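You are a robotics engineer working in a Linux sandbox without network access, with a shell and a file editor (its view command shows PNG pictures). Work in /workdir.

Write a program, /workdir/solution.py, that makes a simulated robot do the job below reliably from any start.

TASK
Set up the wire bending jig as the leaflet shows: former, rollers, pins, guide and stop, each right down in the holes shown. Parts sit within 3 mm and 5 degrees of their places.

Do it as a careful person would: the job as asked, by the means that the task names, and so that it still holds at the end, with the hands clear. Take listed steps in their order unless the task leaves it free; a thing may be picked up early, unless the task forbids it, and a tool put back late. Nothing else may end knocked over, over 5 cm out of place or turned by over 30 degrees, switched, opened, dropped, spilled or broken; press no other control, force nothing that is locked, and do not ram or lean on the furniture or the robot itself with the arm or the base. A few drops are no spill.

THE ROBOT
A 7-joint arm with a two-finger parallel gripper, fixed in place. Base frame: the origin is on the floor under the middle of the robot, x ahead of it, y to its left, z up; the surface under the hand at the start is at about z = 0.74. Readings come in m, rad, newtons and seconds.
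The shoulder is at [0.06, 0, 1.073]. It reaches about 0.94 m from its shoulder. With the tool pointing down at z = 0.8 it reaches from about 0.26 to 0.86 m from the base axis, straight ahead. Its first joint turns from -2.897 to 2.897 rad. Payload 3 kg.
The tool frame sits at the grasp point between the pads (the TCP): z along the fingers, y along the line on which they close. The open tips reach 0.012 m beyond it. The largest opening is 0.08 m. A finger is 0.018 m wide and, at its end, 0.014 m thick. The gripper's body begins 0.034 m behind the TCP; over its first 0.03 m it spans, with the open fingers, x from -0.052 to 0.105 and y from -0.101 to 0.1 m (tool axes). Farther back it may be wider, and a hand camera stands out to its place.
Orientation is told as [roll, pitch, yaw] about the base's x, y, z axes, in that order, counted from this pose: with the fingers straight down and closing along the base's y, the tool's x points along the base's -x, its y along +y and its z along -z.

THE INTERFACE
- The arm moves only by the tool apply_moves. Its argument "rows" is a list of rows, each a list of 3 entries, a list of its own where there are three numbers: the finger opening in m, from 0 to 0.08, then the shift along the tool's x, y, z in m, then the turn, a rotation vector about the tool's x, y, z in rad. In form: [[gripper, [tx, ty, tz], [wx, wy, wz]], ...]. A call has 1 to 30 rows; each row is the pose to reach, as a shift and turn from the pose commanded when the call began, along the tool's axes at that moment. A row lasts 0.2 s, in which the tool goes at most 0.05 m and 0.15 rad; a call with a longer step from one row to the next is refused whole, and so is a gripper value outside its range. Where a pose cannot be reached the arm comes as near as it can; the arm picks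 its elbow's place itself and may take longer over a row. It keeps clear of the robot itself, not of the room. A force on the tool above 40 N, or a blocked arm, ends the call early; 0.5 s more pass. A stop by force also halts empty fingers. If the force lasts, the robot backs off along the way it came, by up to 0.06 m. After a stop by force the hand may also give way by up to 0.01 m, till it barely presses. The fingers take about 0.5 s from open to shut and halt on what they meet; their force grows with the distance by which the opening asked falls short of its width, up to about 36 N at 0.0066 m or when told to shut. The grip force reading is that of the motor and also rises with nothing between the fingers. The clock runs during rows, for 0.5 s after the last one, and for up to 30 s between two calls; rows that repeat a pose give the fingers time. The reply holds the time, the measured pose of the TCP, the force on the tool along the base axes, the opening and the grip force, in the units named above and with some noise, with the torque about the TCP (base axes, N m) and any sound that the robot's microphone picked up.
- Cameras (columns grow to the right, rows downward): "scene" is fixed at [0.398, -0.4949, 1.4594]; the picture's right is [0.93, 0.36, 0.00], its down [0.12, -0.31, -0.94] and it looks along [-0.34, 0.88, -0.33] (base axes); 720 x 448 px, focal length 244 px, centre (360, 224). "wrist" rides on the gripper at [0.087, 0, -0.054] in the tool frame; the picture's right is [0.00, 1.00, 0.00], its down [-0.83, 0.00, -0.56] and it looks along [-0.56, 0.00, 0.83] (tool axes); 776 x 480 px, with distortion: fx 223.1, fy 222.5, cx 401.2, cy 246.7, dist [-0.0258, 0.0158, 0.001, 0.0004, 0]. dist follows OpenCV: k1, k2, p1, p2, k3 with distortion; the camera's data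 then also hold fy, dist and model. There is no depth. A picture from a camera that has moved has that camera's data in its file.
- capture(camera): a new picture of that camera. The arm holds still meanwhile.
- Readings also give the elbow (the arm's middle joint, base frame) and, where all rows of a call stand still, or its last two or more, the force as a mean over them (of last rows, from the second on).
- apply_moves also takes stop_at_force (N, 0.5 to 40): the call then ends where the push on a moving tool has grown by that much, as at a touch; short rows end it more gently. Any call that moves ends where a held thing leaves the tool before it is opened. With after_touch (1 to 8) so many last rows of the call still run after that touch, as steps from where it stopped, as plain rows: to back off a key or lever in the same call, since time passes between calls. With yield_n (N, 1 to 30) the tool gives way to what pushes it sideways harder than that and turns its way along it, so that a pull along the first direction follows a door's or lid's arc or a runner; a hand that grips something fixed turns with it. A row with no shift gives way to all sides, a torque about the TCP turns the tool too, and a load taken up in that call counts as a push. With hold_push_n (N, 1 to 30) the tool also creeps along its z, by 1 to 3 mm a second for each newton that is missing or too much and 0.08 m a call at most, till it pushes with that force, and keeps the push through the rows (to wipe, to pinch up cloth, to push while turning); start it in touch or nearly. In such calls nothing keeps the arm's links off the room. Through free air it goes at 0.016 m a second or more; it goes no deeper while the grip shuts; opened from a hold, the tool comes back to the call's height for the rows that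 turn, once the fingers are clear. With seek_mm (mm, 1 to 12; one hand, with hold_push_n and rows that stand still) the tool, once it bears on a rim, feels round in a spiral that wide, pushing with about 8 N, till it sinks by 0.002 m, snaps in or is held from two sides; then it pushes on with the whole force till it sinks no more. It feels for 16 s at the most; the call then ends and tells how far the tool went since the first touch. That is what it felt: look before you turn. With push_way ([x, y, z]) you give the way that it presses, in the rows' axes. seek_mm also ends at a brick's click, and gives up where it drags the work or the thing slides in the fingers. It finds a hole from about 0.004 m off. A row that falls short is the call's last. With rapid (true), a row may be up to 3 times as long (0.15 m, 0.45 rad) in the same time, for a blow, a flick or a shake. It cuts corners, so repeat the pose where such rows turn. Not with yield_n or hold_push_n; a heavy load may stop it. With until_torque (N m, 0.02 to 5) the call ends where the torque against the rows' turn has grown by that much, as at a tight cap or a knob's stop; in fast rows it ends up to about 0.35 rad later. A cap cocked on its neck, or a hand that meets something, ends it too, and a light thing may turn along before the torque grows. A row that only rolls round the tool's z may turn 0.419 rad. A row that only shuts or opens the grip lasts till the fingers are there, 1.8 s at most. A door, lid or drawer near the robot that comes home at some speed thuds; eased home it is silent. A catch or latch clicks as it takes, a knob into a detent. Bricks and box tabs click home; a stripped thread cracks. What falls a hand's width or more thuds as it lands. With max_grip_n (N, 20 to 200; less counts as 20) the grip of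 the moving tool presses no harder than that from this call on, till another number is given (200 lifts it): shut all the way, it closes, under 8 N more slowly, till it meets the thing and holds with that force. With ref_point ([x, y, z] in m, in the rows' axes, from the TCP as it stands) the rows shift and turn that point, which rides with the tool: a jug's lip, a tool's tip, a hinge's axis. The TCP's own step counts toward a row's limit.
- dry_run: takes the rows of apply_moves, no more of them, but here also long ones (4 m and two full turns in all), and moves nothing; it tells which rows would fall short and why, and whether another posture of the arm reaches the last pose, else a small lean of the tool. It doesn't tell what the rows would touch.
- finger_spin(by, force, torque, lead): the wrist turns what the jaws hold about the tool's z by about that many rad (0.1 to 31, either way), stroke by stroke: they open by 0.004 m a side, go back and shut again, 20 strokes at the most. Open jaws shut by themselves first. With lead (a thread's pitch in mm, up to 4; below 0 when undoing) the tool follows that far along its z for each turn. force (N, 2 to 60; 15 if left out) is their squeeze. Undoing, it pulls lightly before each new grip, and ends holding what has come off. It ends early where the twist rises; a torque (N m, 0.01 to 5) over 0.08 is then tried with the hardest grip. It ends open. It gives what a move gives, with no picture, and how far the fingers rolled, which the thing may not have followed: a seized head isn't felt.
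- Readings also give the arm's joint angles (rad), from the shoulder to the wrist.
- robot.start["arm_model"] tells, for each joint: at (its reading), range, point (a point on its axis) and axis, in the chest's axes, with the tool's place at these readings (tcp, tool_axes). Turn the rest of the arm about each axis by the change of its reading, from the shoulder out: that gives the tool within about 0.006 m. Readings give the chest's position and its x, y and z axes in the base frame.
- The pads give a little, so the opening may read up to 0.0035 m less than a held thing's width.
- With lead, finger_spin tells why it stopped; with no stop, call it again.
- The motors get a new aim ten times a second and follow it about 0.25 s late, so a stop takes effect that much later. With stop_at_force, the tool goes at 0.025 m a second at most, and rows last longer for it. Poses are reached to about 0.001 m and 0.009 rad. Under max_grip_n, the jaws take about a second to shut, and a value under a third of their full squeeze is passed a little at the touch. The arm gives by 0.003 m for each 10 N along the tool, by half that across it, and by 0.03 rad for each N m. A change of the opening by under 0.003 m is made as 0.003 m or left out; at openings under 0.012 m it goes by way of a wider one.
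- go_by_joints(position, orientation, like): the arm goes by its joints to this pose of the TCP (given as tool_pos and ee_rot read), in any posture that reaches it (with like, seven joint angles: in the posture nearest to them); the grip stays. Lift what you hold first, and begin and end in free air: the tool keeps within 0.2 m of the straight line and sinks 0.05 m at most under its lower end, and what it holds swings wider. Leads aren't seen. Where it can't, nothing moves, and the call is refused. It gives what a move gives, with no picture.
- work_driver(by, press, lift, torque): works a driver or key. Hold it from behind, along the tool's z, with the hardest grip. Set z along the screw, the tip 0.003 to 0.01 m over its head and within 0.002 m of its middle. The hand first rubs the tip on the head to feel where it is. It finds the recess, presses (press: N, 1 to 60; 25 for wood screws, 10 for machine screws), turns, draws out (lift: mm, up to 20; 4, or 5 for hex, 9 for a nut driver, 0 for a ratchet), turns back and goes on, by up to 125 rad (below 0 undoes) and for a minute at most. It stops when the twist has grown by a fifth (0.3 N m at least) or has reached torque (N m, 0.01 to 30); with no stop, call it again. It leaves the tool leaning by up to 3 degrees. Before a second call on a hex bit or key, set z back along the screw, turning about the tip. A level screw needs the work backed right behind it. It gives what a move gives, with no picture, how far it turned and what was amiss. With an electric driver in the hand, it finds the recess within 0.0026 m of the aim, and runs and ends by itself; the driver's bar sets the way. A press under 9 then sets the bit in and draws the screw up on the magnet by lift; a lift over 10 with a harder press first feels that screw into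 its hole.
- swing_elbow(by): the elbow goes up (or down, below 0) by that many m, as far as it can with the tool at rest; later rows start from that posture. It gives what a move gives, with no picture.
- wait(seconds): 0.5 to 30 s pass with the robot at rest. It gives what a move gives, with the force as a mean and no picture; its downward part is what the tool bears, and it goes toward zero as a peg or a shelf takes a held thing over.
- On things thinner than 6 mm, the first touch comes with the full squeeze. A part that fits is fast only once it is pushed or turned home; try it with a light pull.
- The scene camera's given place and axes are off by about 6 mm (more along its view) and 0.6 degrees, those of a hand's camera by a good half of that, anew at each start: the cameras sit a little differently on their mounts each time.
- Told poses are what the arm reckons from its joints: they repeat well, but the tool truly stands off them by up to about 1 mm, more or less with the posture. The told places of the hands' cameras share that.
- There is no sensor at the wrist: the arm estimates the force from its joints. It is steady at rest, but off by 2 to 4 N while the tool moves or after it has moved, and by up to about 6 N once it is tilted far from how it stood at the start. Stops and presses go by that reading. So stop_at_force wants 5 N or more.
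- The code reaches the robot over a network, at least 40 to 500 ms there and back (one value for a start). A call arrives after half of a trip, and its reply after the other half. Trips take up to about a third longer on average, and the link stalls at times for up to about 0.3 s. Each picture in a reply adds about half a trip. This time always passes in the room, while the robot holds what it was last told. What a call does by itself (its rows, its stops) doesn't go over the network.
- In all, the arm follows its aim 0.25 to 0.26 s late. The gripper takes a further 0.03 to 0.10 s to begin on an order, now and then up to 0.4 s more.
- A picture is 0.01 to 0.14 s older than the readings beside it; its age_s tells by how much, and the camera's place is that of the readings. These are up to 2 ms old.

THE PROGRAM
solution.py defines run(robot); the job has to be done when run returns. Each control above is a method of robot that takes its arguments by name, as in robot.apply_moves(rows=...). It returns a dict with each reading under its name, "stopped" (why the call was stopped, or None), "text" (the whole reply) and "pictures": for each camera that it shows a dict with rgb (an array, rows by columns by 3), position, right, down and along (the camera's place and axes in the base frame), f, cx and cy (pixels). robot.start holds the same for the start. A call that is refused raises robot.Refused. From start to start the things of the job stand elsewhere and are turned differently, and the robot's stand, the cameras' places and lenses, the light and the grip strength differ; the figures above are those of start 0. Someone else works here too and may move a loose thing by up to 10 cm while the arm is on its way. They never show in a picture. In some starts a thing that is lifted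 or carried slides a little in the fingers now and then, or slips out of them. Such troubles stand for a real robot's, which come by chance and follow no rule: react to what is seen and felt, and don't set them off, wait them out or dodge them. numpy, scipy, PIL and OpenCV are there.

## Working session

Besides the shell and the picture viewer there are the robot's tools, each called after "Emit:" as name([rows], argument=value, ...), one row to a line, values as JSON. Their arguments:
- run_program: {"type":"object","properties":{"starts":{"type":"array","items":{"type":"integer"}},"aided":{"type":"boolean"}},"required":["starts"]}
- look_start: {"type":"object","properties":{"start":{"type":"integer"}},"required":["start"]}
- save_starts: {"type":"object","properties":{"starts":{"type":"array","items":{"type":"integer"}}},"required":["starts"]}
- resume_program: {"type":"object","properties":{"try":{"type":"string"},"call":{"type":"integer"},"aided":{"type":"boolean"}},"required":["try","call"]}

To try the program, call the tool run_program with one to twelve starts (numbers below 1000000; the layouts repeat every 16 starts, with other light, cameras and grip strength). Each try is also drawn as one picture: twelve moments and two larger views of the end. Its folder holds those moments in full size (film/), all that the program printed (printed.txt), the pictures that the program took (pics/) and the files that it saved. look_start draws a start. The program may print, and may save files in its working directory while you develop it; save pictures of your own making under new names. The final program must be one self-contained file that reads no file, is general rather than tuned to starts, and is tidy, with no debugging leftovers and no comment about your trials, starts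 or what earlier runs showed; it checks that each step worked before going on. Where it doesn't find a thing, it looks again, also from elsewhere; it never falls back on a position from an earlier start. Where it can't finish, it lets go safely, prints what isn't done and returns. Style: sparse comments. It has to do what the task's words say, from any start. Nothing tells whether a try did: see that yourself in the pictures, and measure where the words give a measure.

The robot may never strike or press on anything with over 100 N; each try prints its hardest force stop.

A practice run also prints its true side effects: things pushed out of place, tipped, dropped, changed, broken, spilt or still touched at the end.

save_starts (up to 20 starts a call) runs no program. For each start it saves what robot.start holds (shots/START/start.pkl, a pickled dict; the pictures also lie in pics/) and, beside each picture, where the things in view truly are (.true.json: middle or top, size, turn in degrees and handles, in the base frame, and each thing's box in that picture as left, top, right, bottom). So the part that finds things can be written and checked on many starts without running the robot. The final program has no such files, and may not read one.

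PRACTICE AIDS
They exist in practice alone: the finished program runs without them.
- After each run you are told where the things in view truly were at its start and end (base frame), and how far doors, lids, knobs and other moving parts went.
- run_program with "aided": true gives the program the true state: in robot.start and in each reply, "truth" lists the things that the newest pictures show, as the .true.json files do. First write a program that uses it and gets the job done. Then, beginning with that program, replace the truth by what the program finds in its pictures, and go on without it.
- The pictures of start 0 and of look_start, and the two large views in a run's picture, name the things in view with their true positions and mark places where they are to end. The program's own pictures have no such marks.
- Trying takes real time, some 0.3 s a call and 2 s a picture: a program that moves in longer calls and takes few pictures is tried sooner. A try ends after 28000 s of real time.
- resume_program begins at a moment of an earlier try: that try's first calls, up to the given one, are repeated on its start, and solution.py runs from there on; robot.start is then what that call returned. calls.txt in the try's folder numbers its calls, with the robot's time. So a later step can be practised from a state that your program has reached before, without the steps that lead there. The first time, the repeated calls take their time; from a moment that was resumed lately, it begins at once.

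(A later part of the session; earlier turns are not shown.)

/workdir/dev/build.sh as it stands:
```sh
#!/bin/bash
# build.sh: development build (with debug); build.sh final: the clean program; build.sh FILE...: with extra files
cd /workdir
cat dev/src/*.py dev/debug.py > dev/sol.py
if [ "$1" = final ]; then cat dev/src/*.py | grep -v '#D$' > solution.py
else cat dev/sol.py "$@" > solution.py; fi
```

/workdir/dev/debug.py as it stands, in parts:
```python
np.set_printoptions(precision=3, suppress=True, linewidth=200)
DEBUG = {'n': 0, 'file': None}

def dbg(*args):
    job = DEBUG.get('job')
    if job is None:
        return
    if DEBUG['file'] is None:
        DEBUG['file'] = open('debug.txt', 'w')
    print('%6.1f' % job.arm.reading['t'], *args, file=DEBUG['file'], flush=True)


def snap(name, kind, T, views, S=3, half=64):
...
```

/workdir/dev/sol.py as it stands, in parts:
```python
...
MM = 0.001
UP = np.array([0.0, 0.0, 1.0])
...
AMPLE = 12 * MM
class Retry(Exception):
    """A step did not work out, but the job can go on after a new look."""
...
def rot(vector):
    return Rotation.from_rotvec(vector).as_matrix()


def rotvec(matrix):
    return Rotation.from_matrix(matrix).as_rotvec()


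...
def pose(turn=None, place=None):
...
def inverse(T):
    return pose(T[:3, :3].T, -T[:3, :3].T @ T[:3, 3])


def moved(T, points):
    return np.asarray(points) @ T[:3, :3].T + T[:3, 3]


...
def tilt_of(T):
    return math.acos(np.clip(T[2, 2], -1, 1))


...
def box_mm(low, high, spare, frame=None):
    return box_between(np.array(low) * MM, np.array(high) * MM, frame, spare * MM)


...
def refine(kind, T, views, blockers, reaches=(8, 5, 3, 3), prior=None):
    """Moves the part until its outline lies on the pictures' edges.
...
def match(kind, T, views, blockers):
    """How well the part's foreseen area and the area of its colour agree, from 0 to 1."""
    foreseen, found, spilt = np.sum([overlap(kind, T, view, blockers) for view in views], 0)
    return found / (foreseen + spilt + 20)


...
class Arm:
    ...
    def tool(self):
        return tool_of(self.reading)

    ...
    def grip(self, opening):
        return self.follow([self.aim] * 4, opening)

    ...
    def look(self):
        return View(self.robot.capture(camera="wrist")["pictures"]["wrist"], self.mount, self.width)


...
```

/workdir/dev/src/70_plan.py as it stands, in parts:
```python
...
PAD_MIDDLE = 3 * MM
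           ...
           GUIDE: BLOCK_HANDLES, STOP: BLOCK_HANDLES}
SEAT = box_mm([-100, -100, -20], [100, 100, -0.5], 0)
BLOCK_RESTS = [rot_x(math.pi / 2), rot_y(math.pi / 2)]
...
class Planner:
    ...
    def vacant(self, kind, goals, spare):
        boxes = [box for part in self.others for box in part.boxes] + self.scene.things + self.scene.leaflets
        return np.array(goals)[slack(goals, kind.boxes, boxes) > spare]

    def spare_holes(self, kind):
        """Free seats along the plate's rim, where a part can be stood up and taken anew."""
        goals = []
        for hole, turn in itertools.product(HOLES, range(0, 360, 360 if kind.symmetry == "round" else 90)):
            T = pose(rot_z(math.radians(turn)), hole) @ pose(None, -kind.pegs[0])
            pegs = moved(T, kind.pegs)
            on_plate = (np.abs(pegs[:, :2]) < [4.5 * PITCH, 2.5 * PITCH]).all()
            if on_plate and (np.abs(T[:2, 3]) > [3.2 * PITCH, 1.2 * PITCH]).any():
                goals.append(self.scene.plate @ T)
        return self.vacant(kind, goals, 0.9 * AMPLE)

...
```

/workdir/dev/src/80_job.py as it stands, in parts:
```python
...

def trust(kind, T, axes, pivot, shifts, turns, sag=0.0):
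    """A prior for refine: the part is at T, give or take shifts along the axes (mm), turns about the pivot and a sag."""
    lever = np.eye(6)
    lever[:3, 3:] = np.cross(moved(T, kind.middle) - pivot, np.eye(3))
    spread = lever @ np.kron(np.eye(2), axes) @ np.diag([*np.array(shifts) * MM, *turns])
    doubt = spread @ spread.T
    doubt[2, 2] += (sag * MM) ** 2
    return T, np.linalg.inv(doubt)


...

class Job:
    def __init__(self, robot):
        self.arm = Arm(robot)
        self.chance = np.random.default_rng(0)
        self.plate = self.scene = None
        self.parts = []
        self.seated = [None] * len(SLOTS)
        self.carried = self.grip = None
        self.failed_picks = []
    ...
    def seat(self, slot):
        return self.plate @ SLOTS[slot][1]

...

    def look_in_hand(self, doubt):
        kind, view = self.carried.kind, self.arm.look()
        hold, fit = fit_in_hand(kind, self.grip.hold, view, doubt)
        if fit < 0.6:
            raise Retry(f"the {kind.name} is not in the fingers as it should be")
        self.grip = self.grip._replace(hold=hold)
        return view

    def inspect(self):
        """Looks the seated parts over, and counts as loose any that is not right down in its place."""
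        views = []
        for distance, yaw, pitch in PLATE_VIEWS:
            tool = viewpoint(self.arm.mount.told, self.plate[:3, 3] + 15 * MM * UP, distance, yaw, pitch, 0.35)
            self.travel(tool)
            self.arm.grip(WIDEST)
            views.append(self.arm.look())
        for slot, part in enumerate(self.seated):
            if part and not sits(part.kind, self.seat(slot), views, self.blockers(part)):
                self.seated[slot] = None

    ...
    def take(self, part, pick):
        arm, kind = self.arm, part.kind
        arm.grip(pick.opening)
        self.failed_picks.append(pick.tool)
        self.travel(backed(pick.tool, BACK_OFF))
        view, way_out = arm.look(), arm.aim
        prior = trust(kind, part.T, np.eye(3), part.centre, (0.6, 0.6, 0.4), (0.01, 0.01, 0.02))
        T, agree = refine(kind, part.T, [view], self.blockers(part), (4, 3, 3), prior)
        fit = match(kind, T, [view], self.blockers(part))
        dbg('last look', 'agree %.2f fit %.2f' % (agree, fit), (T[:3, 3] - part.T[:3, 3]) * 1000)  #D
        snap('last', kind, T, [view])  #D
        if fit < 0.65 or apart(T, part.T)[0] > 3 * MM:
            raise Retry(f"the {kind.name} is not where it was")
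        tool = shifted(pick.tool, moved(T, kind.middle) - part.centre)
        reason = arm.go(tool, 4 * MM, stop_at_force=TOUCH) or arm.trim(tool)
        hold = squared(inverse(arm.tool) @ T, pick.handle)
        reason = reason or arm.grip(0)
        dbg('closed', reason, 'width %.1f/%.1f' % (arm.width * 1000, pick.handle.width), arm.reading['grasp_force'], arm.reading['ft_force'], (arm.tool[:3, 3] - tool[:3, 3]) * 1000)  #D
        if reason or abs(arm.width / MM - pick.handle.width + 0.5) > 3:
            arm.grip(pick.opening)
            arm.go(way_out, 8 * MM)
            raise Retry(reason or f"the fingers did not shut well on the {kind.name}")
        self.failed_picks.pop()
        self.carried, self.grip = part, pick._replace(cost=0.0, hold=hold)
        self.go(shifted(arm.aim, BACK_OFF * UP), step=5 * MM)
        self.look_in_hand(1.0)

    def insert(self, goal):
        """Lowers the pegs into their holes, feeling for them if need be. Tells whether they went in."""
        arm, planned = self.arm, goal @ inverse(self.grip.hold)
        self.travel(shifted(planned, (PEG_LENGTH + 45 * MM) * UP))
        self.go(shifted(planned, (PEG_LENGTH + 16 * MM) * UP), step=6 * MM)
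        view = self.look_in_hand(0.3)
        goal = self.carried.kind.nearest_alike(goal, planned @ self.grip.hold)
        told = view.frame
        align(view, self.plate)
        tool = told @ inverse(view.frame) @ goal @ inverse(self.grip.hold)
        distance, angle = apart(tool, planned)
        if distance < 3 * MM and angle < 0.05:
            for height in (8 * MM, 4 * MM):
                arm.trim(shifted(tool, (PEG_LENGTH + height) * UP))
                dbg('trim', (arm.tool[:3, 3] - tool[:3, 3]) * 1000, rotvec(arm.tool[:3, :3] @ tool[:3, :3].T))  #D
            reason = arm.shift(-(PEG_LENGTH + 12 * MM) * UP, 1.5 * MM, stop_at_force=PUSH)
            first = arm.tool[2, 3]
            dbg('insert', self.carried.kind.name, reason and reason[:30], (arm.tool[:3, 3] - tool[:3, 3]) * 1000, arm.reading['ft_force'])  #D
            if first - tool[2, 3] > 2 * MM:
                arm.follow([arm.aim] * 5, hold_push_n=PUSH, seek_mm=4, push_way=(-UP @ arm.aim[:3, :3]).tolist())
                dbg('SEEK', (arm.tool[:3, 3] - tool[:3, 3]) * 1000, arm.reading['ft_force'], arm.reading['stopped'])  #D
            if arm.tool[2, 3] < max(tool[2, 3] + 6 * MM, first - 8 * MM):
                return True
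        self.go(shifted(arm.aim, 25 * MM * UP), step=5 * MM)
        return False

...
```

View /workdir/v/a.png

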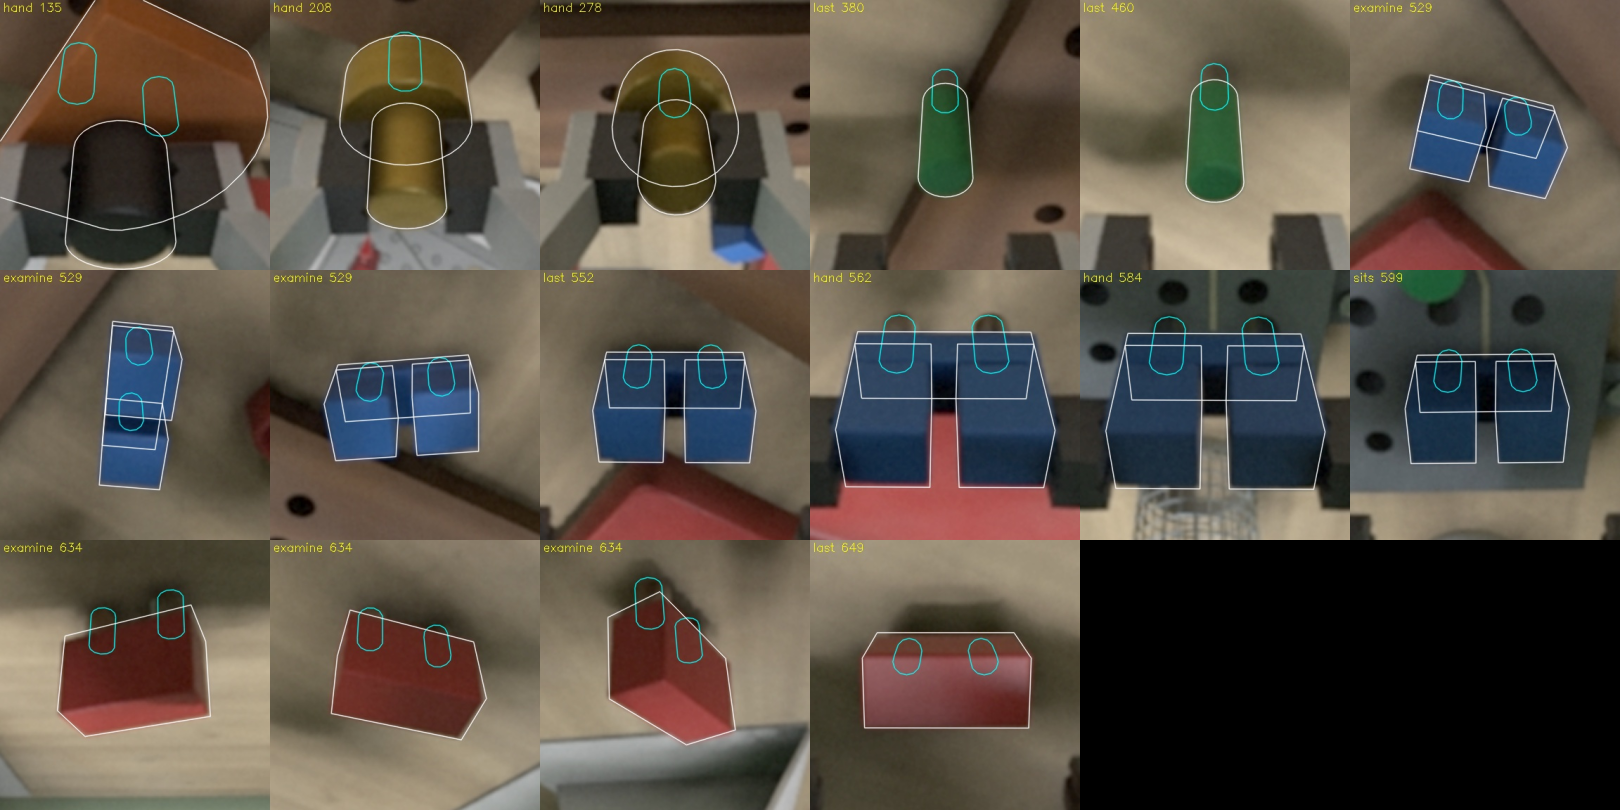

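```bash
cd /workdir; python - <<'E'
p='dev/src/80_job.py'; s=open(p).read()
old=s[s.index("def trust("):s.index("class Job:")]
new='''def trust(kind, T, axes, pivot, shifts, turns, sags=()):
    """A prior for refine: the part is at T, give or take shifts along the axes (mm), turns about the pivot, and sags."""
    lever = np.eye(6)
    lever[:3, 3:] = np.cross(moved(T, kind.middle) - pivot, np.eye(3))
    spread = lever @ np.kron(np.eye(2), axes) @ np.diag([*np.array(shifts) * MM, *turns])
    doubt = spread @ spread.T
    for sag in sags:
        doubt[:3, :3] += np.outer(sag, sag)
    return T, np.linalg.inv(doubt)


def sits(kind, seat, views, blockers):
    """Whether the views show such a part right down in that seat."""
    prior = trust(kind, seat, np.eye(3), seat[:3, 3], (0.15, 0.15, 5), (0.005, 0.005, 0.01))
    T, agree = refine(kind, seat, views, blockers, (5, 3, 3), prior)
    fit = match(kind, T, views, blockers)
    aside, proud = np.linalg.norm(T[:2, 3] - seat[:2, 3]), T[2, 3] - seat[2, 3]
    dbg('sits', kind.name, 'agree %.2f fit %.2f' % (agree, fit), (T[:3, 3] - seat[:3, 3]) * 1000, 'tilt %.1f' % np.degrees(tilt_of(T)))  #D
    snap('sits', kind, T, views)  #D
    return aside < 1.8 * MM and -4 * MM < proud < 1.8 * MM and agree > 0.3 and fit > 0.7


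def fit_in_hand(kind, hold, view, downs):
    """The part's pose in the tool, and its fit. downs are the ways, in the tool's axes, along which it may have slid.

    One picture tells little about depth, so a slide or a turn is assumed only if it fits clearly better."""
    T, axes, pads = view.tool @ hold, view.tool[:3, :3], moved(view.tool, PAD_MIDDLE * UP)
    downs = np.array(downs) * [1, 0, 1] @ axes.T
    still = trust(kind, T, axes, pads, (0.1, 0.2, 0.1), (0.002, 0.002, 0.004))
    slid = trust(kind, T, axes, pads, (0.1, 0.2, 0.1), (0.002, 0.002, 0.004), 3 * MM * downs)
    turned = trust(kind, T, axes, pads, (0.5, 0.2, 0.5), (0.02, 0.3, 0.1), 3 * MM * downs)
    best = (-np.inf, T, 0.0)
    for prior, sags, pitches, handicap in ((still, [0], [0], 0), (slid, [0, 4, 8, 12], [0], 0.15),
                                           (turned, [0, 6], np.arange(-4, 5) * 0.2, 0.5)):
        for sag, pitch in itertools.product(sags, pitches):
            guess = pose(rot(pitch * axes[:, 1]), pads + sag * MM * downs.mean(0)) @ pose(None, -pads) @ T
            seen, agree = refine(kind, guess, [view], [], (4, 3, 3) if prior is still else (8, 5, 3, 3), prior)
            fit = match(kind, seen, [view], [])
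            if agree + 2 * fit - handicap > best[0] + 0.01:
                best = (agree + 2 * fit - handicap, seen, fit)
                dbg('  hand', handicap, 'agree %.2f fit %.2f' % (agree, fit), (seen[:3, 3] - T[:3, 3]) @ axes * 1000, rotvec(seen[:3, :3] @ T[:3, :3].T) @ axes, 'width %.1f' % (view.opening * 1000))  #D
    snap('hand', kind, best[1], [view])  #D
    return inverse(view.tool) @ best[1], best[2]


'''
s=s.replace(old,new)
old=s[s.index("    def look_in_hand("):s.index("    def inspect(")]
new='''    def look_in_hand(self):
        kind, view = self.carried.kind, self.arm.look()
        hold, fit = fit_in_hand(kind, self.grip.hold, view, [-self.grip.tool[2, :3], -view.tool[2, :3]])
        if fit < 0.6:
            raise Retry(f"the {kind.name} is not in the fingers as it should be")
        self.grip = self.grip._replace(hold=hold, tool=view.tool)
        return view

'''
s=s.replace(old,new)
s=s.replace("self.look_in_hand(1.0)","self.look_in_hand()").replace("self.look_in_hand(0.3)","self.look_in_hand()")
s=s.replace("part.centre, (0.6, 0.6, 0.4), (0.01, 0.01, 0.02))","part.centre, (0.25, 0.25, 0.1), (0.003, 0.003, 0.005))")
open(p,'w').write(s)
p='dev/src/70_plan.py'; s=open(p).read()
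s=s.replace('''                goals.append(self.scene.plate @ T)
        return self.vacant(kind, goals, 0.9 * AMPLE)''','''                goals.append(self.scene.plate @ T)
        return self.vacant(kind, goals, 3 * MM)''')
s=s.replace("SEAT = box_mm([-100, -100, -20], [100, 100, -0.5], 0)","SEAT = box_mm([-300, -300, -200], [300, 300, -0.5], 0)")
open(p,'w').write(s)
p='dev/debug.py'; s=open(p).read()
s=s.replace("print('%6.1f' % job.arm.reading['t'], *args","print('%6.1f %4.0f %4.0f' % (job.arm.reading['t'], time.process_time(), time.time() - DEBUG['t0']), *args")
s=s.replace("DEBUG = {'n': 0, 'file': None}","import time\nDEBUG = {'n': 0, 'file': None, 't0': time.time()}")
open(p,'w').write(s)
E
bash dev/build.sh; (python dev/t16.py 19 24 > /tmp/a.txt &  python dev/t16.py 25 27 16 >/tmp/b.txt; wait); cat /tmp/a.txt /tmp/b.txt
```

```text
== 19
   roller t92 c2.36 w31+12 lean 2(-0) room3.0 askew0 -> bench[0.4  0.34] 7.9s | t72 c0.71 w16+12 lean42(+60) room9.3 askew0 -> seat 0.2s
   stop ASKEW | t2 c3.79 w19+17 lean42(+171) room12.0 askew14 -> hole[-88.  50.] 29.4s | t0 c0.48 w43+12 lean 0(-180) room1.2 askew0 -> seat 0.2s
== 24
   stop ASKEW | t2 c3.39 w43+15 lean33(+140) room2.8 askew13 -> hole[-87.  50.] 6.1s | t0 c0.49 w43+12 lean 0(-180) room1.6 askew0 -> seat 0.2s
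== 25
   stop t94 c5.20 w43+12 lean 4(+139) room1.4 askew0 -> bench[0.45 0.29] 18.5s | t90 c3.04 w43+12 lean52(+60) room0.4 askew0 -> hole[ 38. -50.] 0.3s | t0 c0.41 w43+12 lean 0(-180) room1.6 askew0 -> seat 0.2s
== 27
   guide t45 c1.27 w43+12 lean15(+92) room2.5 askew0 -> seat 0.1s
   stop t94 c5.24 w43+12 lean 4(-167) room1.9 askew0 -> bench[ 0.44 -0.19] 17.1s | t90 c3.16 w43+12 lean52(-120) room0.4 askew0 -> hole[ 38. -50.] 0.5s | t0 c0.52 w43+12 lean 8(+180) room1.8 askew0 -> seat 0.3s
== 16
   former ASKEW | t1 c1.62 w22+30 lean37(-173) room7.8 askew2 -> seat 4.4s
   roller t93 c2.40 w31+12 lean 3(-0) room0.8 askew0 -> bench[0.44 0.14] 7.9s | t72 c0.66 w16+12 lean42(+30) room9.3 askew0 -> seat 0.2s
```

Emit:
run_program(starts=[16,19,25,22])

```text
start 16: the program ran to its end; ended at 3854 s after 1432 calls; force stops 0; side effects: none; picture: runs/015_start16/film.png
truly, at the start (base frame, m): bow former middle [0.839, 0.437, 0.764], turned 88.0 degrees; brass roller middle [0.773, 0.263, 0.755], turned 94.0 degrees; brass roller middle [0.688, 0.345, 0.762], turned -140.0 degrees; bending pin middle [0.465, 0.355, 0.764], turned 145.0 degrees; bending pin middle [0.578, 0.336, 0.764], turned -151.0 degrees; wire guide middle [0.61, 0.405, 0.765], turned -90.0 degrees; stop block middle [0.356, 0.355, 0.761], turned 134.0 degrees
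truly, at the end (base frame, m): bow former middle [0.625, 0.029, 0.77], turned -90.0 degrees; brass roller middle [0.444, -0.017, 0.755], turned 124.0 degrees; brass roller middle [0.688, 0.345, 0.762], turned -140.0 degrees; bending pin middle [0.6, -0.063, 0.77], turned 101.0 degrees; bending pin middle [0.65, -0.063, 0.77], turned 128.0 degrees; wire guide middle [0.662, -0.113, 0.767], turned 180.0 degrees; stop block middle [0.382, 0.382, 0.75], turned 150.0 degrees; feeder cone middle [0.545, -0.235, 0.757], turned -90.0 degrees; mesh tube middle [0.655, -0.235, 0.795], turned -90.0 degrees
Looking again: the former cannot be reached
Looking again: the former does not go into its place
Looking again: a roller is not where it was
Not done: former, roller, roller, stop

start 19: the program ran to its end; ended at 3626 s after 1356 calls; force stops 0; side effects: none; picture: runs/015_start19/film.png
truly, at the start (base frame, m): bow former middle [0.685, 0.36, 0.768], turned -90.0 degrees; brass roller middle [0.777, 0.197, 0.755], turned -79.0 degrees; brass roller middle [0.599, 0.294, 0.764], turned -82.0 degrees; bending pin middle [0.621, 0.151, 0.764], turned 40.0 degrees; bending pin middle [0.674, 0.1, 0.764], turned 122.0 degrees; wire guide middle [0.61, 0.355, 0.765], turned -90.0 degrees; stop block middle [0.886, 0.332, 0.761], turned -28.0 degrees; wing nut middle [0.395, 0.701, 0.937], turned -90.0 degrees; scrap tray middle [0.51, 0.555, 0.752], turned -90.0 degrees
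truly, at the end (base frame, m): bow former middle [0.625, -0.021, 0.77], turned -89.0 degrees; brass roller middle [0.415, 0.358, 0.755], turned 35.0 degrees; brass roller middle [0.675, -0.063, 0.77], turned -136.0 degrees; bending pin middle [0.65, -0.113, 0.77], turned -29.0 degrees; bending pin middle [0.6, -0.113, 0.77], turned -27.0 degrees; wire guide middle [0.662, -0.163, 0.767], turned -180.0 degrees; stop block middle [0.45, 0.1, 0.75], turned -90.0 degrees; feeder cone middle [0.545, -0.285, 0.757], turned -90.0 degrees; mesh tube middle [0.655, -0.285, 0.795], turned -90.0 degrees
Looking again: a roller is not where it was
Looking again: the stop cannot be reached
Looking again: the stop cannot be reached
Not done: former, roller, stop

start 25: the program ran to its end; ended at 2210 s after 873 calls; force stops 0; side effects: none; picture: runs/015_start25/film.png
truly, at the start (base frame, m): bow former middle [0.735, 0.31, 0.768], turned -90.0 degrees; brass roller middle [0.701, 0.074, 0.764], turned -113.0 degrees; brass roller middle [0.645, 0.245, 0.763], turned -172.0 degrees; bending pin middle [0.573, 0.241, 0.764], turned -6.0 degrees; bending pin middle [0.501, -0.02, 0.764], turned 101.0 degrees; wire guide middle [0.66, 0.305, 0.765], turned -90.0 degrees; stop block middle [0.533, 0.177, 0.75], turned 67.0 degrees; wing nut middle [0.445, 0.651, 0.937], turned -90.0 degrees; door rail middle [0.445, 0.74, 0.916], turned -90.0 degrees; rusty mesh middle [0.445, 0.74, 0.84], turned -90.0 degrees; scrap tray middle [0.56, 0.505, 0.752], turned -90.0 degrees; hutch door frame middle [0.436, 0.74, 0.841], turned -90.0 degrees; wing nut middle [0.445, 0.829, 0.937], turned -90.0 degrees
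truly, at the end (base frame, m): bow former middle [0.675, -0.071, 0.77], turned -90.0 degrees; brass roller middle [0.725, -0.113, 0.77], turned -138.0 degrees; brass roller middle [0.625, -0.113, 0.77], turned 88.0 degrees; bending pin middle [0.65, -0.163, 0.77], turned -46.0 degrees; bending pin middle [0.7, -0.163, 0.77], turned 94.0 degrees; wire guide middle [0.713, -0.213, 0.767], turned -180.0 degrees; stop block middle [0.457, 0.294, 0.75], turned -30.0 degrees; feeder cone middle [0.595, -0.335, 0.757], turned -90.0 degrees; mesh tube middle [0.705, -0.335, 0.795], turned -90.0 degrees
Not done: former, stop

start 22: the program ran to its end; ended at 974 s after 371 calls; force stops 0; side effects: none; picture: runs/015_start22/film.png
truly, at the start (base frame, m): bow former middle [0.685, 0.36, 0.768], turned -90.0 degrees; brass roller middle [0.7, 0.167, 0.764], turned -33.0 degrees; brass roller middle [0.667, 0.296, 0.76], turned 124.0 degrees; bending pin middle [0.542, 0.299, 0.758], turned -168.0 degrees; bending pin middle [0.381, 0.188, 0.764], turned -64.0 degrees; wire guide middle [0.643, 0.43, 0.761], turned -45.0 degrees; stop block middle [0.758, 0.26, 0.761], turned 61.0 degrees; mesh tube middle [0.655, -0.285, 0.795], turned -90.0 degrees; feeder cone middle [0.545, -0.285, 0.757], turned -90.0 degrees
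truly, at the end (base frame, m): bow former middle [0.625, -0.021, 0.77], turned -90.0 degrees; brass roller middle [0.675, -0.063, 0.77], turned -56.0 degrees; brass roller middle [0.575, -0.063, 0.77], turned 27.0 degrees; bending pin middle [0.6, -0.113, 0.77], turned -89.0 degrees; bending pin middle [0.65, -0.113, 0.77], turned -101.0 degrees; wire guide middle [0.429, 0.388, 0.75], turned -30.0 degrees; stop block middle [0.758, 0.26, 0.761], turned 61.0 degrees
Looking again: the guide does not go into its place
Looking again: the arm fell short
Looking again: the arm fell short
Looking again: stopped in row 10: the held thing left the tool; the commanded pose is
Looking again: the arm fell short
Looking again: the arm fell short
Looking again: the arm fell short
Looking again: the arm fell short
Not done: guide, stop
```

```bash
cd /workdir; ls -d runs/015*; for d in runs/015*; do tail -1 $d/debug.txt | cut -c1-100; done
```

```text
runs/015_start16
runs/015_start19
runs/015_start22
runs/015_start25
3847.5  691 4491 sits guide agree 0.84 fit 0.96 [-0.143  0.012 -0.571] tilt 0.4
3625.4  542 4072    elbow [ 0.033 -0.368 -0.255  2.646 -0.129  0.85  -0.126] None (np.float64(0.0009
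 972.8   56 1213 RETRY the arm fell short
2201.7  284 2436 sits guide agree 0.88 fit 0.96 [-0.18  -0.039 -0.044] tilt 0.4
```

```bash
cd /workdir; cat > dev/lg.sh <<'E'
#!/bin/bash
# lg.sh RUN FROM TO [grep -v pattern]
awk -v a=$2 -v b=$3 '$1>=a && $1<=b {$2="";$3=""; print}' runs/$1/debug.txt | grep -vE "elbow|trim|align${4:+|$4}" | sed -E 's/np.float64//g; s/array//g; s/stopped in row/row/; s/the commanded pose is now the measured one//; s/ +/ /g; s/\[ /[/g' | cut -c1-${W:-170}
E
chmod +x dev/lg.sh; dev/lg.sh 015_start16 0 1000 'hand|last look'
```

```text
20.1 plate [625.001 -37.968 763.377] [-0.771 2.34 4.697 -2.852 -4.696 -0.801]
29.9 plate [624.989 -37.967 760.312] [-0.767 0.688 7.178 -2.892 -4.739 -0.735]
57.0 survey [('guide', [0.611, 0.405, 0.772], 3, 0.97), ('stop', [0.356, 0.355, 0.768], 2, 0.93), ('pin', [0.578, 0.336, 0.771], 2, 0.93), ('roller', [0.688, 0.348, 0.768
88.1 examine former fit 0.92 (([840.208, 441.055, 754.564]), 'tilt 1.2')
88.1 RETRY the former cannot be reached
142.1 survey [('guide', [0.611, 0.405, 0.772], 2, 0.97), ('stop', [0.356, 0.355, 0.768], 1, 0.94), ('pin', [0.578, 0.336, 0.771], 2, 0.92), ('roller', [0.688, 0.348, 0.76
172.4 examine former fit 0.91 (([840.162, 441.125, 754.432]), 'tilt 1.1')
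172.4 PLAN former askew_picks cost 3.73 (-4.3, 8, 0, 90, 52.3, 0.8) z [0.58 0.158 -0.799] goal [0.625 0.025 0.76 ] True z [-0.588 0.002 -0.809]
210.9 closed None width 53.4/52.3 36.2 [-0.7, 1.8, 0.6] [-0.705 0.308 0.193]
213.6 replan []
213.6 RETRY the former does not go into its place
243.3 laid [-0.668 -1.902 0.851] [-1.5, -0.8, 0.3]
282.2 survey [('guide', [0.611, 0.405, 0.772], 4, 0.97), ('stop', [0.356, 0.355, 0.768], 2, 0.94), ('pin', [0.578, 0.336, 0.771], 2, 0.93), ('former', [0.456, 0.144, 0.76
330.4 examine former fit 0.89 (([455.893, 140.076, 754.868]), 'tilt 0.9')
330.4 PLAN former picks cost 0.03 (0, 24, 12.6, None, 21.6, 0) z [0.013 -0.007 -1. ] goal [0.625 0.025 0.76 ] True z [0. 0. -1.]
356.9 closed None width 21.4/21.6 35.6 [0.3, 1.0, 1.7] [-0.476 -0.308 0.251]
373.1 insert former row 17: the force o [-0.271 0.149 -0.098] [-1.0, 2.8, -1.0]
376.8 sits former agree 0.73 fit 0.91 [-0.12 -0.136 0.075] tilt 0.3
423.2 examine roller fit 0.94 (([762.819, 263.26 , 755.393]), 'tilt 91.5')
423.2 PLAN roller picks cost 2.48 (0, 10, 0, None, 30.6, 0) z [-0.026 0. -1. ] goal [0.421 -0.026 0.754] False z [0.268 0.155 -0.951]
454.2 closed None width 29.8/30.6 36.0 [-0.4, 0.8, 1.8] [-0.304 -0.042 0.507]
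476.5 laid [1.029 -2.26 0.179] [0.7, 1.5, 2.2]
513.0 examine roller fit 0.91 (([433.411, -21.601, 759.039]), 'tilt 109.8')
513.0 PLAN roller picks cost 2.41 (0, 10, 0, None, 30.6, 0) z [-0.397 -0.23 -0.889] goal [0.419 -0.018 0.754] False z [0.182 0. -0.983]
546.7 closed None width 29.8/30.6 37.0 [-1.2, 0.1, 1.9] [-0.473 1.163 0.401]
560.5 laid [0.289 0.143 -0.202] [0.2, 0.8, 3.4]
598.9 examine roller fit 0.90 (([432.935, -17.099, 759.083]), 'tilt 109.8')
598.9 PLAN roller picks cost 2.37 (0, 10, 0, None, 30.6, 0) z [-0.459 0.01 -0.888] goal [0.419 -0.018 0.754] False z [0.182 0. -0.983]
632.8 closed None width 29.8/30.6 36.4 [-0.7, 0.5, 3.0] [-0.471 -0.01 0.168]
646.1 laid [0.218 0.004 1.575] [-0.3, 1.0, 1.8]
684.1 examine roller fit 0.90 (([433.135, -17.873, 759.509]), 'tilt 109.8')
684.1 PLAN roller picks cost 2.35 (0, 10, 0, None, 30.6, 0) z [-0.458 0. -0.889] goal [0.419 -0.018 0.754] False z [0.182 0. -0.983]
716.9 closed None width 30.1/30.6 36.1 [-1.4, -1.4, 1.8] [-0.265 0.201 0.034]
730.4 laid [0.568 -0.14 1.206] [-0.7, 1.4, 2.6]
768.7 examine roller fit 0.91 (([434.621, -17.688, 759.083]), 'tilt 109.5')
768.7 PLAN roller picks cost 2.37 (0, 10, 0, None, 30.6, 0) z [-0.454 0.002 -0.891] goal [0.419 -0.018 0.754] False z [0.182 0. -0.983]
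802.1 closed None width 29.8/30.6 36.1 [-1.2, -0.2, 2.7] [0.519 -0.332 0.082]
815.6 laid [-0.5 0.257 0.085] [-0.5, 0.3, 0.4]
854.6 examine roller fit 0.90 (([429.82 , -17.487, 759.078]), 'tilt 109.6')
854.6 PLAN roller picks cost 2.37 (0, 10, 0, None, 30.6, 0) z [-0.456 -0. -0.89 ] goal [0.419 -0.018 0.754] False z [0.182 0. -0.983]
886.3 closed None width 29.8/30.6 36.2 [-0.5, -1.7, 3.1] [-0.162 0.124 0.131]
898.8 laid [0.366 0.662 -0.388] [0.4, 0.3, 2.1]
936.9 examine roller fit 0.90 (([431.651, -16.882, 759.307]), 'tilt 110.3')
936.9 PLAN roller picks cost 2.37 (0, 10, 0, None, 30.6, 0) z [-0.466 0.005 -0.885] goal [0.419 -0.018 0.754] False z [0.182 0. -0.983]
970.2 closed None width 29.8/30.6 35.7 [-0.6, -0.5, 2.9] [0.028 -0.083 0.052]
983.7 laid [0.13 -0.532 -0.316] [0.5, 0.7, 3.0]
```

```bash
cd /workdir; dev/lg.sh 015_start16 1000 4000 'hand|last look|roller|laid|closed' | head -50; echo; dev/lg.sh 015_start25 0 4000 'hand|last look|closed' | awk '$1>480' | head -40;  dev/lg.sh 015_start25 2150 4000
```

```text
2067.8 examine pin fit 0.96 (([578.01 , 335.477, 753.318]), 'tilt 1.1')
2067.8 PLAN pin picks cost 0.14 (0, 25, 0, None, 14.6, 0.1) z [-0.003 -0.02 -1. ] goal [0.65 -0.063 0.76 ] True z [0. 0. -1.]
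2105.7 insert pin row 17: the force o [0.584 -0.4 -0.784] [0.8, 0.7, 3.6]
2109.3 sits pin agree 0.93 fit 0.98 [0.038 -0.021 -0.785] tilt 0.1
2144.1 examine pin fit 0.93 (([464.893, 355.08 , 753.319]), 'tilt 0.4')
2144.1 PLAN pin picks cost 0.08 (0, 17, 0, None, 14.6, 0) z [0.006 0.001 -1. ] goal [0.6 -0.063 0.76 ] True z [0. 0. -1.]
2183.9 insert pin row 17: the force o [0.533 -0.222 -1.201] [0.2, 0.9, 3.5]
2187.5 sits pin agree 0.76 fit 0.91 [0.025 -0.245 -1.048] tilt 0.3
2216.4 examine guide fit 0.97 (([610.363, 405.527, 758.062]), 'tilt 1.6')
2216.4 PLAN guide picks cost 0.28 (0, 18, 0, 90, 43.4, 0.05) z [0.011 0.026 -1. ] goal [0.662 -0.113 0.76 ] True z [0. 0. -1.]
2259.8 insert guide row 16: the force o [0.443 -0.212 0.636] [-0.2, -0.7, 3.5]
2263.6 sits guide agree 0.95 fit 0.98 [0.085 -0.025 -1.526] tilt 0.1
2299.8 examine stop fit 0.97 (([356.452, 355.604, 753.225]), 'tilt 1.0')
2299.8 PLAN stop picks cost 0.29 (0, 18, 0, 90, 43.4, 0.05) z [0.106 0.104 -0.989] goal [0.587 -0.138 0.76 ] True z [-0. -0.131 -0.991]
2343.4 replan ((1.4502806624568385), ([0.675, -0.001, 0.76 ]))
2364.9 insert stop row 17: the force o [1.683 0.006 0.501] [3.8, -1.4, 2.2]
2404.6 examine stop fit 0.96 (([676.635, -1.204, 769.683]), 'tilt 88.4')
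2404.6 PLAN stop picks cost 5.21 (0, 18, 0, 90, 43.4, 0.05) z [0.028 0.008 -1. ] goal [0.413 0.24 0.749] False z [0. -0. -1.]
2507.2 examine stop fit 0.94 (([411.649, 239.772, 750.813]), 'tilt 93.3')
2586.9 examine stop fit 0.94 (([411.649, 239.633, 750.752]), 'tilt 92.4')
2586.9 PLAN stop picks cost 5.29 (0, 18, 0, 90, 43.4, 0.05) z [0.007 -0.053 -0.999] goal [0.38 0.378 0.749] False z [0. -0. -1.]
2686.5 examine stop fit 0.95 (([377.473, 377.173, 750.886]), 'tilt 93.4')
2686.5 PLAN stop picks cost 5.17 (0, 18, 0, 90, 43.4, 0.05) z [-0.031 -0.051 -0.998] goal [0.38 0.378 0.749] False z [0. -0. -1.]
2779.0 examine stop fit 0.96 (([379.815, 377.302, 748.695]), 'tilt 86.6')
2779.0 PLAN stop picks cost 1.99 (0, 25, 0, 90, 43.4, 0.2) z [-0.37 -0.658 -0.655] goal [0.587 -0.138 0.76 ] True z [-0.002 -0.609 -0.793]
2822.0 replan ((5.185167168417282), ([0.38 , 0.378, 0.749]))
2915.3 examine stop fit 0.96 (([377.212, 376.542, 750.35 ]), 'tilt 92.2')
2915.3 PLAN stop picks cost 5.18 (0, 18, 0, 90, 43.4, 0.05) z [-0.013 -0.038 -0.999] goal [0.38 0.378 0.749] False z [0. -0. -1.]
3009.6 examine stop fit 0.96 (([379.381, 377.019, 750.591]), 'tilt 92.9')
3009.6 PLAN stop picks cost 5.21 (0, 18, 0, 90, 43.4, 0.05) z [-0.014 -0.051 -0.999] goal [0.38 0.378 0.749] False z [0. -0. -1.]
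3104.6 examine stop fit 0.96 (([379.965, 378.539, 750.54 ]), 'tilt 92.9')
3104.6 PLAN stop picks cost 5.29 (0, 18, 0, 90, 43.4, 0.05) z [0.004 -0.06 -0.998] goal [0.38 0.378 0.749] False z [0. -0. -1.]
3199.2 examine stop fit 0.96 (([379.845, 377.029, 749.469]), 'tilt 87.8')
3199.2 PLAN stop picks cost 2.04 (0, 25, 0, 90, 43.4, 0.2) z [-0.363 -0.679 -0.638] goal [0.587 -0.138 0.76 ] True z [-0.002 -0.609 -0.793]
3243.3 replan ((5.1599488908446896), ([0.38 , 0.378, 0.749]))
3347.1 sits former agree 0.32 fit 0.35 [-0.214 0.167 0.533] tilt 0.2
3347.1 sits pin agree 0.91 fit 0.97 [-0.109 0.06 -0.059] tilt 0.2
3347.1 sits pin agree 0.93 fit 0.97 [-0.177 0.062 0.827] tilt 0.2
3347.1 sits guide agree 0.80 fit 0.96 [-0.167 0.098 -0.535] tilt 0.6
3376.7 examine former fit 0.91 (([624.653, 24.633, 760.495]), 'tilt 1.3')
3376.7 sits former agree 0.73 fit 0.91 [-0.233 -0.017 0.098] tilt 0.4
3418.3 sits former agree 0.32 fit 0.37 [-0.27 0.149 0.558] tilt 0.2
3418.3 sits pin agree 0.95 fit 0.98 [-0.114 -0.022 -0.102] tilt 0.3
3418.3 sits pin agree 0.96 fit 0.97 [-0.206 -0.048 0.583] tilt 0.3
3418.3 sits guide agree 0.84 fit 0.96 [-0.221 -0.031 -0.731] tilt 0.5
3443.8 examine former fit 0.89 (([624.246, 24.595, 760.798]), 'tilt 1.9')
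3443.8 sits former agree 0.62 fit 0.89 [-0.371 0.005 0.072] tilt 0.4
3489.0 sits former agree 0.31 fit 0.38 [-0.194 0.19 0.659] tilt 0.1
3489.0 sits pin agree 0.93 fit 0.97 [-0.047 0.026 0.079] tilt 0.2
3489.0 sits pin agree 0.93 fit 0.97 [-0.139 -0.016 0.865] tilt 0.2

507.1 insert guide row 16: the force o [0.033 -0.252 0.422] [-3.0, -1.0, 0.1]
510.4 sits guide agree 0.74 fit 0.97 [0.01 -0.093 -1.107] tilt 0.1
541.5 examine stop fit 0.92 (([538.841, 174.311, 749.942]), 'tilt 94.5')
541.5 PLAN stop picks cost 5.13 (0, 18, 0, 90, 43.4, 0.05) z [0.075 -0.025 -0.997] goal [0.452 0.288 0.749] False z [0. -0. -1.]
591.6 laid [0.808 -0.093 3.055] [-1.8, -2.1, -1.2]
625.7 examine stop fit 0.94 (([452.309, 286.433, 750.083]), 'tilt 91.8')
625.7 PLAN stop picks cost 5.02 (0, 18, 0, 90, 43.4, 0.05) z [-0.004 -0.034 -0.999] goal [0.452 0.288 0.749] False z [0. -0. -1.]
677.2 laid [0.187 -0.257 1.852] [-2.7, -2.4, -1.2]
711.8 examine stop fit 0.94 (([452.071, 287.765, 749.851]), 'tilt 92.8')
711.8 PLAN stop picks cost 5.08 (0, 18, 0, 90, 43.4, 0.05) z [-0.006 -0.052 -0.999] goal [0.452 0.288 0.749] False z [0. -0. -1.]
763.4 laid [0.033 -0.163 2.028] [-0.1, -1.7, -2.8]
798.3 examine stop fit 0.95 (([451.167, 286.578, 750.266]), 'tilt 93.8')
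798.3 PLAN stop picks cost 5.11 (0, 18, 0, 90, 43.4, 0.05) z [-0.012 -0.07 -0.997] goal [0.452 0.288 0.749] False z [0. -0. -1.]
849.4 laid [-0.43 0.569 2.957] [-1.0, -3.4, -1.2]
885.2 examine stop fit 0.94 (([451.888, 287.687, 750.566]), 'tilt 94.1')
885.2 PLAN stop picks cost 5.05 (0, 18, 0, 90, 43.4, 0.05) z [-0.024 -0.069 -0.997] goal [0.452 0.288 0.749] False z [0. -0. -1.]
933.5 laid [0.556 -0.156 2.882] [-1.7, -3.9, -0.9]
971.1 examine stop fit 0.95 (([452.383, 287.656, 749.729]), 'tilt 91.1')
971.1 PLAN stop picks cost 5.07 (0, 18, 0, 90, 43.4, 0.05) z [0.013 -0.029 -1. ] goal [0.452 0.288 0.749] False z [0. -0. -1.]
1020.2 laid [-0.079 0.02 1.313] [-2.4, -2.5, -1.0]
1055.2 examine stop fit 0.94 (([451.108, 286.664, 750.365]), 'tilt 92.7')
1055.2 PLAN stop picks cost 5.08 (0, 18, 0, 90, 43.4, 0.05) z [-0.002 -0.054 -0.999] goal [0.452 0.288 0.749] False z [0. -0. -1.]
1105.0 laid [0.109 0.701 2.45 ] [-0.2, -0.9, -2.2]
1141.3 examine stop fit 0.95 (([451.846, 288.058, 750.666]), 'tilt 95.2')
1141.3 PLAN stop picks cost 5.12 (0, 18, 0, 90, 43.4, 0.05) z [-0.025 -0.091 -0.996] goal [0.452 0.288 0.749] False z [0. -0. -1.]
1189.6 laid [-0.157 -0.164 3.321] [-1.4, -1.4, -1.2]
1227.3 examine stop fit 0.94 (([451.634, 287.098, 750.43 ]), 'tilt 94.8')
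1227.3 PLAN stop picks cost 5.12 (0, 18, 0, 90, 43.4, 0.05) z [-0.021 -0.084 -0.996] goal [0.452 0.288 0.749] False z [0. -0. -1.]
1276.2 laid [-0.031 0.644 3.217] [0.6, 0.0, -2.1]
1312.7 examine stop fit 0.95 (([451.782, 288.272, 750.323]), 'tilt 94.3')
1312.7 PLAN stop picks cost 5.11 (0, 18, 0, 90, 43.4, 0.05) z [-0.015 -0.078 -0.997] goal [0.452 0.288 0.749] False z [0. -0. -1.]
1361.2 laid [0.368 -0.265 3.167] [-0.4, -1.5, -2.7]
1409.0 sits former agree 0.40 fit 0.40 [-0.152 0.095 0.457] tilt 0.2
1409.0 sits roller agree 0.60 fit 0.86 [-0.033 -0.04 -1.279] tilt 0.0
1409.0 sits roller agree 0.50 fit 0.78 [0.151 -0.126 -1.126] tilt 0.3
1409.0 sits pin agree 0.97 fit 0.98 [-0.078 -0.041 0.261] tilt 0.2
1409.0 sits pin agree 0.92 fit 0.97 [0. -0.069 0.634] tilt 0.1
1409.0 sits guide agree 0.88 fit 0.96 [-0.174 -0.036 0.061] tilt 0.4
1441.2 examine former fit 0.89 (([674.361, -74.738, 759.812]), 'tilt 0.4')
1441.2 sits former agree 0.83 fit 0.89 [0.047 0.381 0.334] tilt 0.3
2201.7 sits former agree 0.35 fit 0.41 [-0.166 0.121 0.327] tilt 0.2
2201.7 sits roller agree 0.59 fit 0.86 [-0.027 -0.042 -1.337] tilt 0.1
2201.7 sits roller agree 0.48 fit 0.79 [0.146 -0.156 -1.374] tilt 0.2
2201.7 sits pin agree 0.96 fit 0.98 [-0.077 -0.041 0.112] tilt 0.2
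2201.7 sits pin agree 0.94 fit 0.97 [-0.024 -0.048 0.408] tilt 0.1
2201.7 sits guide agree 0.88 fit 0.96 [-0.18 -0.039 -0.044] tilt 0.4
```

```bash
cd /workdir; dev/lg.sh 015_start22 0 4000 'last look' | awk '$1>170'
```

```text
174.0 hand 0 agree 0.68 fit 0.93 [-0.021 -0.162 -0.042] [0. 0. -0.005] width 21.1
180.4 insert former row 8: the force on [0.052 0.298 12.967] [-0.1, 0.6, -2.0]
193.7 SEEK [-4.748 -0.002 6.667] [0.9, 0.0, -2.1] row 5: it sank and bears again, or is held from two sides; 
199.8 hand 0 agree 0.69 fit 0.97 [-0.041 -0.071 -0.073] [0. 0. -0.005] width 21.1
206.3 insert former row 9: the force on [0.387 -0.34 12.457] [-1.6, 0.2, -1.6]
214.2 SEEK [-0.813 -0.14 -1.143] [-1.6, 0.1, 1.4] row 5: it sank and bears again, or is held from two sides; 
218.3 sits former agree 0.84 fit 0.89 [-0.051 0.383 -0.192] tilt 0.2
253.5 examine roller fit 0.98 (([701.249, 167.317, 753.211]), 'tilt 0.8')
253.5 PLAN roller picks cost 0.12 (0, 25, 14.4, None, 15.7, 0.1) z [0.014 0.002 -1. ] goal [0.676 -0.063 0.761] True z [0. 0. -1.]
274.9 closed None width 15.3/15.7 36.8 [0.5, -1.7, 0.3] [0.827 -0.343 0.069]
277.8 hand 0 agree 0.93 fit 0.98 [-0.108 0.265 -0.1 ] [-0.001 -0. 0. ] width 15.3
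285.4 hand 0 agree 0.96 fit 0.96 [-0.119 -0.078 -0.115] [0. -0. -0.] width 15.3
293.5 insert roller row 17: the force o [0.908 -0.266 -0.756] [-0.5, -0.9, 2.6]
297.6 sits roller agree 0.89 fit 0.97 [0.01 0.059 -0.714] tilt 0.1
332.5 examine roller fit 0.88 (([667.935, 290.104, 752.918]), 'tilt 39.3')
332.5 PLAN roller picks cost 0.52 (0, 25, 14.4, None, 15.7, 0.1) z [0. -0.161 -0.987] goal [0.576 -0.063 0.761] True z [0.5 -0.001 -0.866]
350.1 closed None width 15.3/15.7 37.3 [-1.5, -1.3, 0.5] [0.21 -0.108 -0.571]
353.1 hand 0 agree 0.90 fit 0.98 [-0.091 0.115 -0.095] [0. 0. 0.001] width 15.3
366.1 hand 0 agree 0.80 fit 0.94 [-0.108 0.097 -0.07 ] [-0. 0. 0.001] width 15.3
374.0 insert roller row 16: the force o [-1.101 0.075 -0.286] [-0.1, 0.8, 1.8]
378.2 sits roller agree 0.79 fit 0.86 [0.041 -0.113 0.575] tilt 0.1
427.2 examine pin fit 0.92 (([382.395, 189. , 753.696]), 'tilt 0.4')
427.2 PLAN pin picks cost 0.10 (0, 17, 0, None, 14.6, 0) z [-0.003 0.007 -1. ] goal [0.651 -0.113 0.761] True z [0. 0. -1.]
453.9 closed None width 14.3/14.6 37.5 [-1.2, -2.0, 1.5] [-0.389 0.328 -0.273]
456.9 hand 0 agree 0.92 fit 0.95 [-0.026 0.072 -0.012] [0. -0. 0.] width 14.3
471.1 hand 0 agree 0.86 fit 0.93 [-0.013 0.04 0.002] [0. -0. 0.] width 14.3
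479.5 insert pin row 18: the force o [0.424 0.311 -0.765] [1.8, -1.3, 1.1]
483.6 sits pin agree 0.92 fit 0.98 [0.028 0.037 -1.063] tilt 0.1
531.6 examine pin fit 0.99 (([542.833, 291.313, 751.68 ]), 'tilt 48.0')
531.6 PLAN pin picks cost 0.95 (0, 25, 0, None, 14.6, 0.1) z [0.005 -0.31 -0.951] goal [0.601 -0.113 0.761] True z [-0.483 0.13 -0.866]
549.7 closed None width 13.9/14.6 37.2 [-0.9, 0.9, 1.7] [0.189 0.216 -0.297]
552.6 hand 0 agree 0.21 fit 0.96 [-0.039 0.068 -0.05 ] [0. -0. 0.] width 13.9
552.6 hand 0.15 agree 0.71 fit 0.98 [0.518 0.111 -1.689] [0. -0. 0.001] width 13.9
569.5 hand 0 agree 0.45 fit 0.93 [-0.018 0.062 0.012] [-0. -0. 0.] width 13.9
569.5 hand 0.15 agree 1.00 fit 0.96 [-2.391 0.06 1.768] [0. -0. 0.] width 13.9
577.6 insert pin row 17: the force o [0.221 0.079 -0.327] [-0.2, -3.1, 1.1]
582.0 sits pin agree 0.76 fit 0.84 [0.009 0.121 -0.164] tilt 0.1
618.7 examine guide fit 0.95 (([644.526, 430.665, 753.872]), 'tilt 1.9')
618.7 PLAN guide picks cost 0.42 (0, 18, 0, 90, 43.4, 0.05) z [0.031 0.012 -0.999] goal [0.664 -0.163 0.761] True z [0. 0. -1.]
640.8 closed None width 43.9/43.4 37.6 [-0.6, -0.1, -0.2] [-0.058 -0.226 -0.425]
643.7 hand 0 agree 0.38 fit 0.91 [-0.057 0.114 -0.006] [-0. -0. -0.001] width 43.9
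643.7 hand 0.5 agree 0.88 fit 0.95 [-3.206 0.298 0.751] [-0.012 -0.188 -0.002] width 43.9
643.7 replan ((1.3833253968752268), ([0.676, -0.001, 0.761]))
654.9 hand 0 agree 0.61 fit 0.83 [-0.002 -0.048 -0.002] [-0. -0. 0.] width 43.9
661.3 insert guide row 8: the force on [1.087 0.18 11.682] [-0.5, -0.3, 0.2]
677.0 SEEK [6.787 0.48 6.382] [-2.6, -1.3, 1.2] row 5: it sank and bears again, or is held from two sides; 
683.2 hand 0 agree 0.62 fit 0.84 [-0.02 -0.021 -0.027] [0. -0. -0.001] width 43.9
690.1 insert guide row 10: the force o [0.698 0.422 11.794] [0.4, -0.8, 0.6]
707.4 SEEK [-3.802 -1.578 11.894] [1.0, -4.6, 5.1] None
713.5 hand 0 agree 0.59 fit 0.83 [-0.02 -0.012 -0.029] [0. -0. -0.] width 43.9
720.2 insert guide row 9: the force on [0.361 0.469 11.754] [0.3, -2.7, 1.4]
736.3 SEEK [7.261 0.669 6.754] [-1.3, -0.5, 2.2] row 5: it sank and bears again, or is held from two sides; 
742.6 hand 0 agree 0.58 fit 0.83 [0.012 -0.004 -0.009] [0. 0. -0.001] width 43.9
749.2 insert guide row 9: the force on [1.266 0.295 11.669] [-0.9, -1.3, 1.1]
766.9 SEEK [5.966 -0.105 6.569] [-1.7, -3.1, 0.6] row 5: it sank and bears again, or is held from two sides; 
773.0 hand 0 agree 0.53 fit 0.82 [0.005 0.004 -0.018] [0. 0. -0.001] width 43.9
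780.1 insert guide row 10: the force o [2.01 0.397 11.215] [-1.8, -2.7, -0.5]
792.4 SEEK [6.21 0.297 6.215] [0.4, 0.6, 1.3] row 5: it sank and bears again, or is held from two sides; 
794.8 RETRY the guide does not go into its place
809.7 laid [-0.83 0.673 8.716] [-1.2, -1.3, -1.6]
819.9 short [0.42 -0.188 1. ] [0. 0. -1.] [0.197 -0.194 0.028 2.752 -0.084 0.688 -0.229]
819.9 RETRY the arm fell short
824.9 short [0.42 -0.188 1. ] [0. 0. -1.] [-0.155 -0.323 -0.332 2.611 -0.119 0.852 -0.403]
824.9 RETRY the arm fell short
853.8 survey [('stop', [0.759, 0.26, 0.768], 2, 0.9), ('guide', [0.421, 0.376, 0.755], 170, 0.7)]
902.3 examine guide fit 0.86 (([414.075, 364.823, 748.918]), 'tilt 85.0')
902.3 PLAN guide picks cost 5.18 (0, 18, 0, 90, 43.4, 0.05) z [-0.02 -0.038 -0.999] goal [0.445 0.096 0.75 ] False z [-0.131 -0. -0.991]
942.1 closed None width 43.9/43.4 37.1 [-0.5, -0.6, 1.1] [0.598 -0.413 -0.343]
945.3 RETRY row 10: the held thing left the tool; 
952.4 short [0.42 -0.188 1. ] [0. 0. -1.] [0.232 -0.211 -0.01 2.784 -0.089 0.597 -0.216]
952.4 RETRY the arm fell short
964.5 RETRY the arm fell short
967.0 RETRY the arm fell short
972.8 RETRY the arm fell short
```

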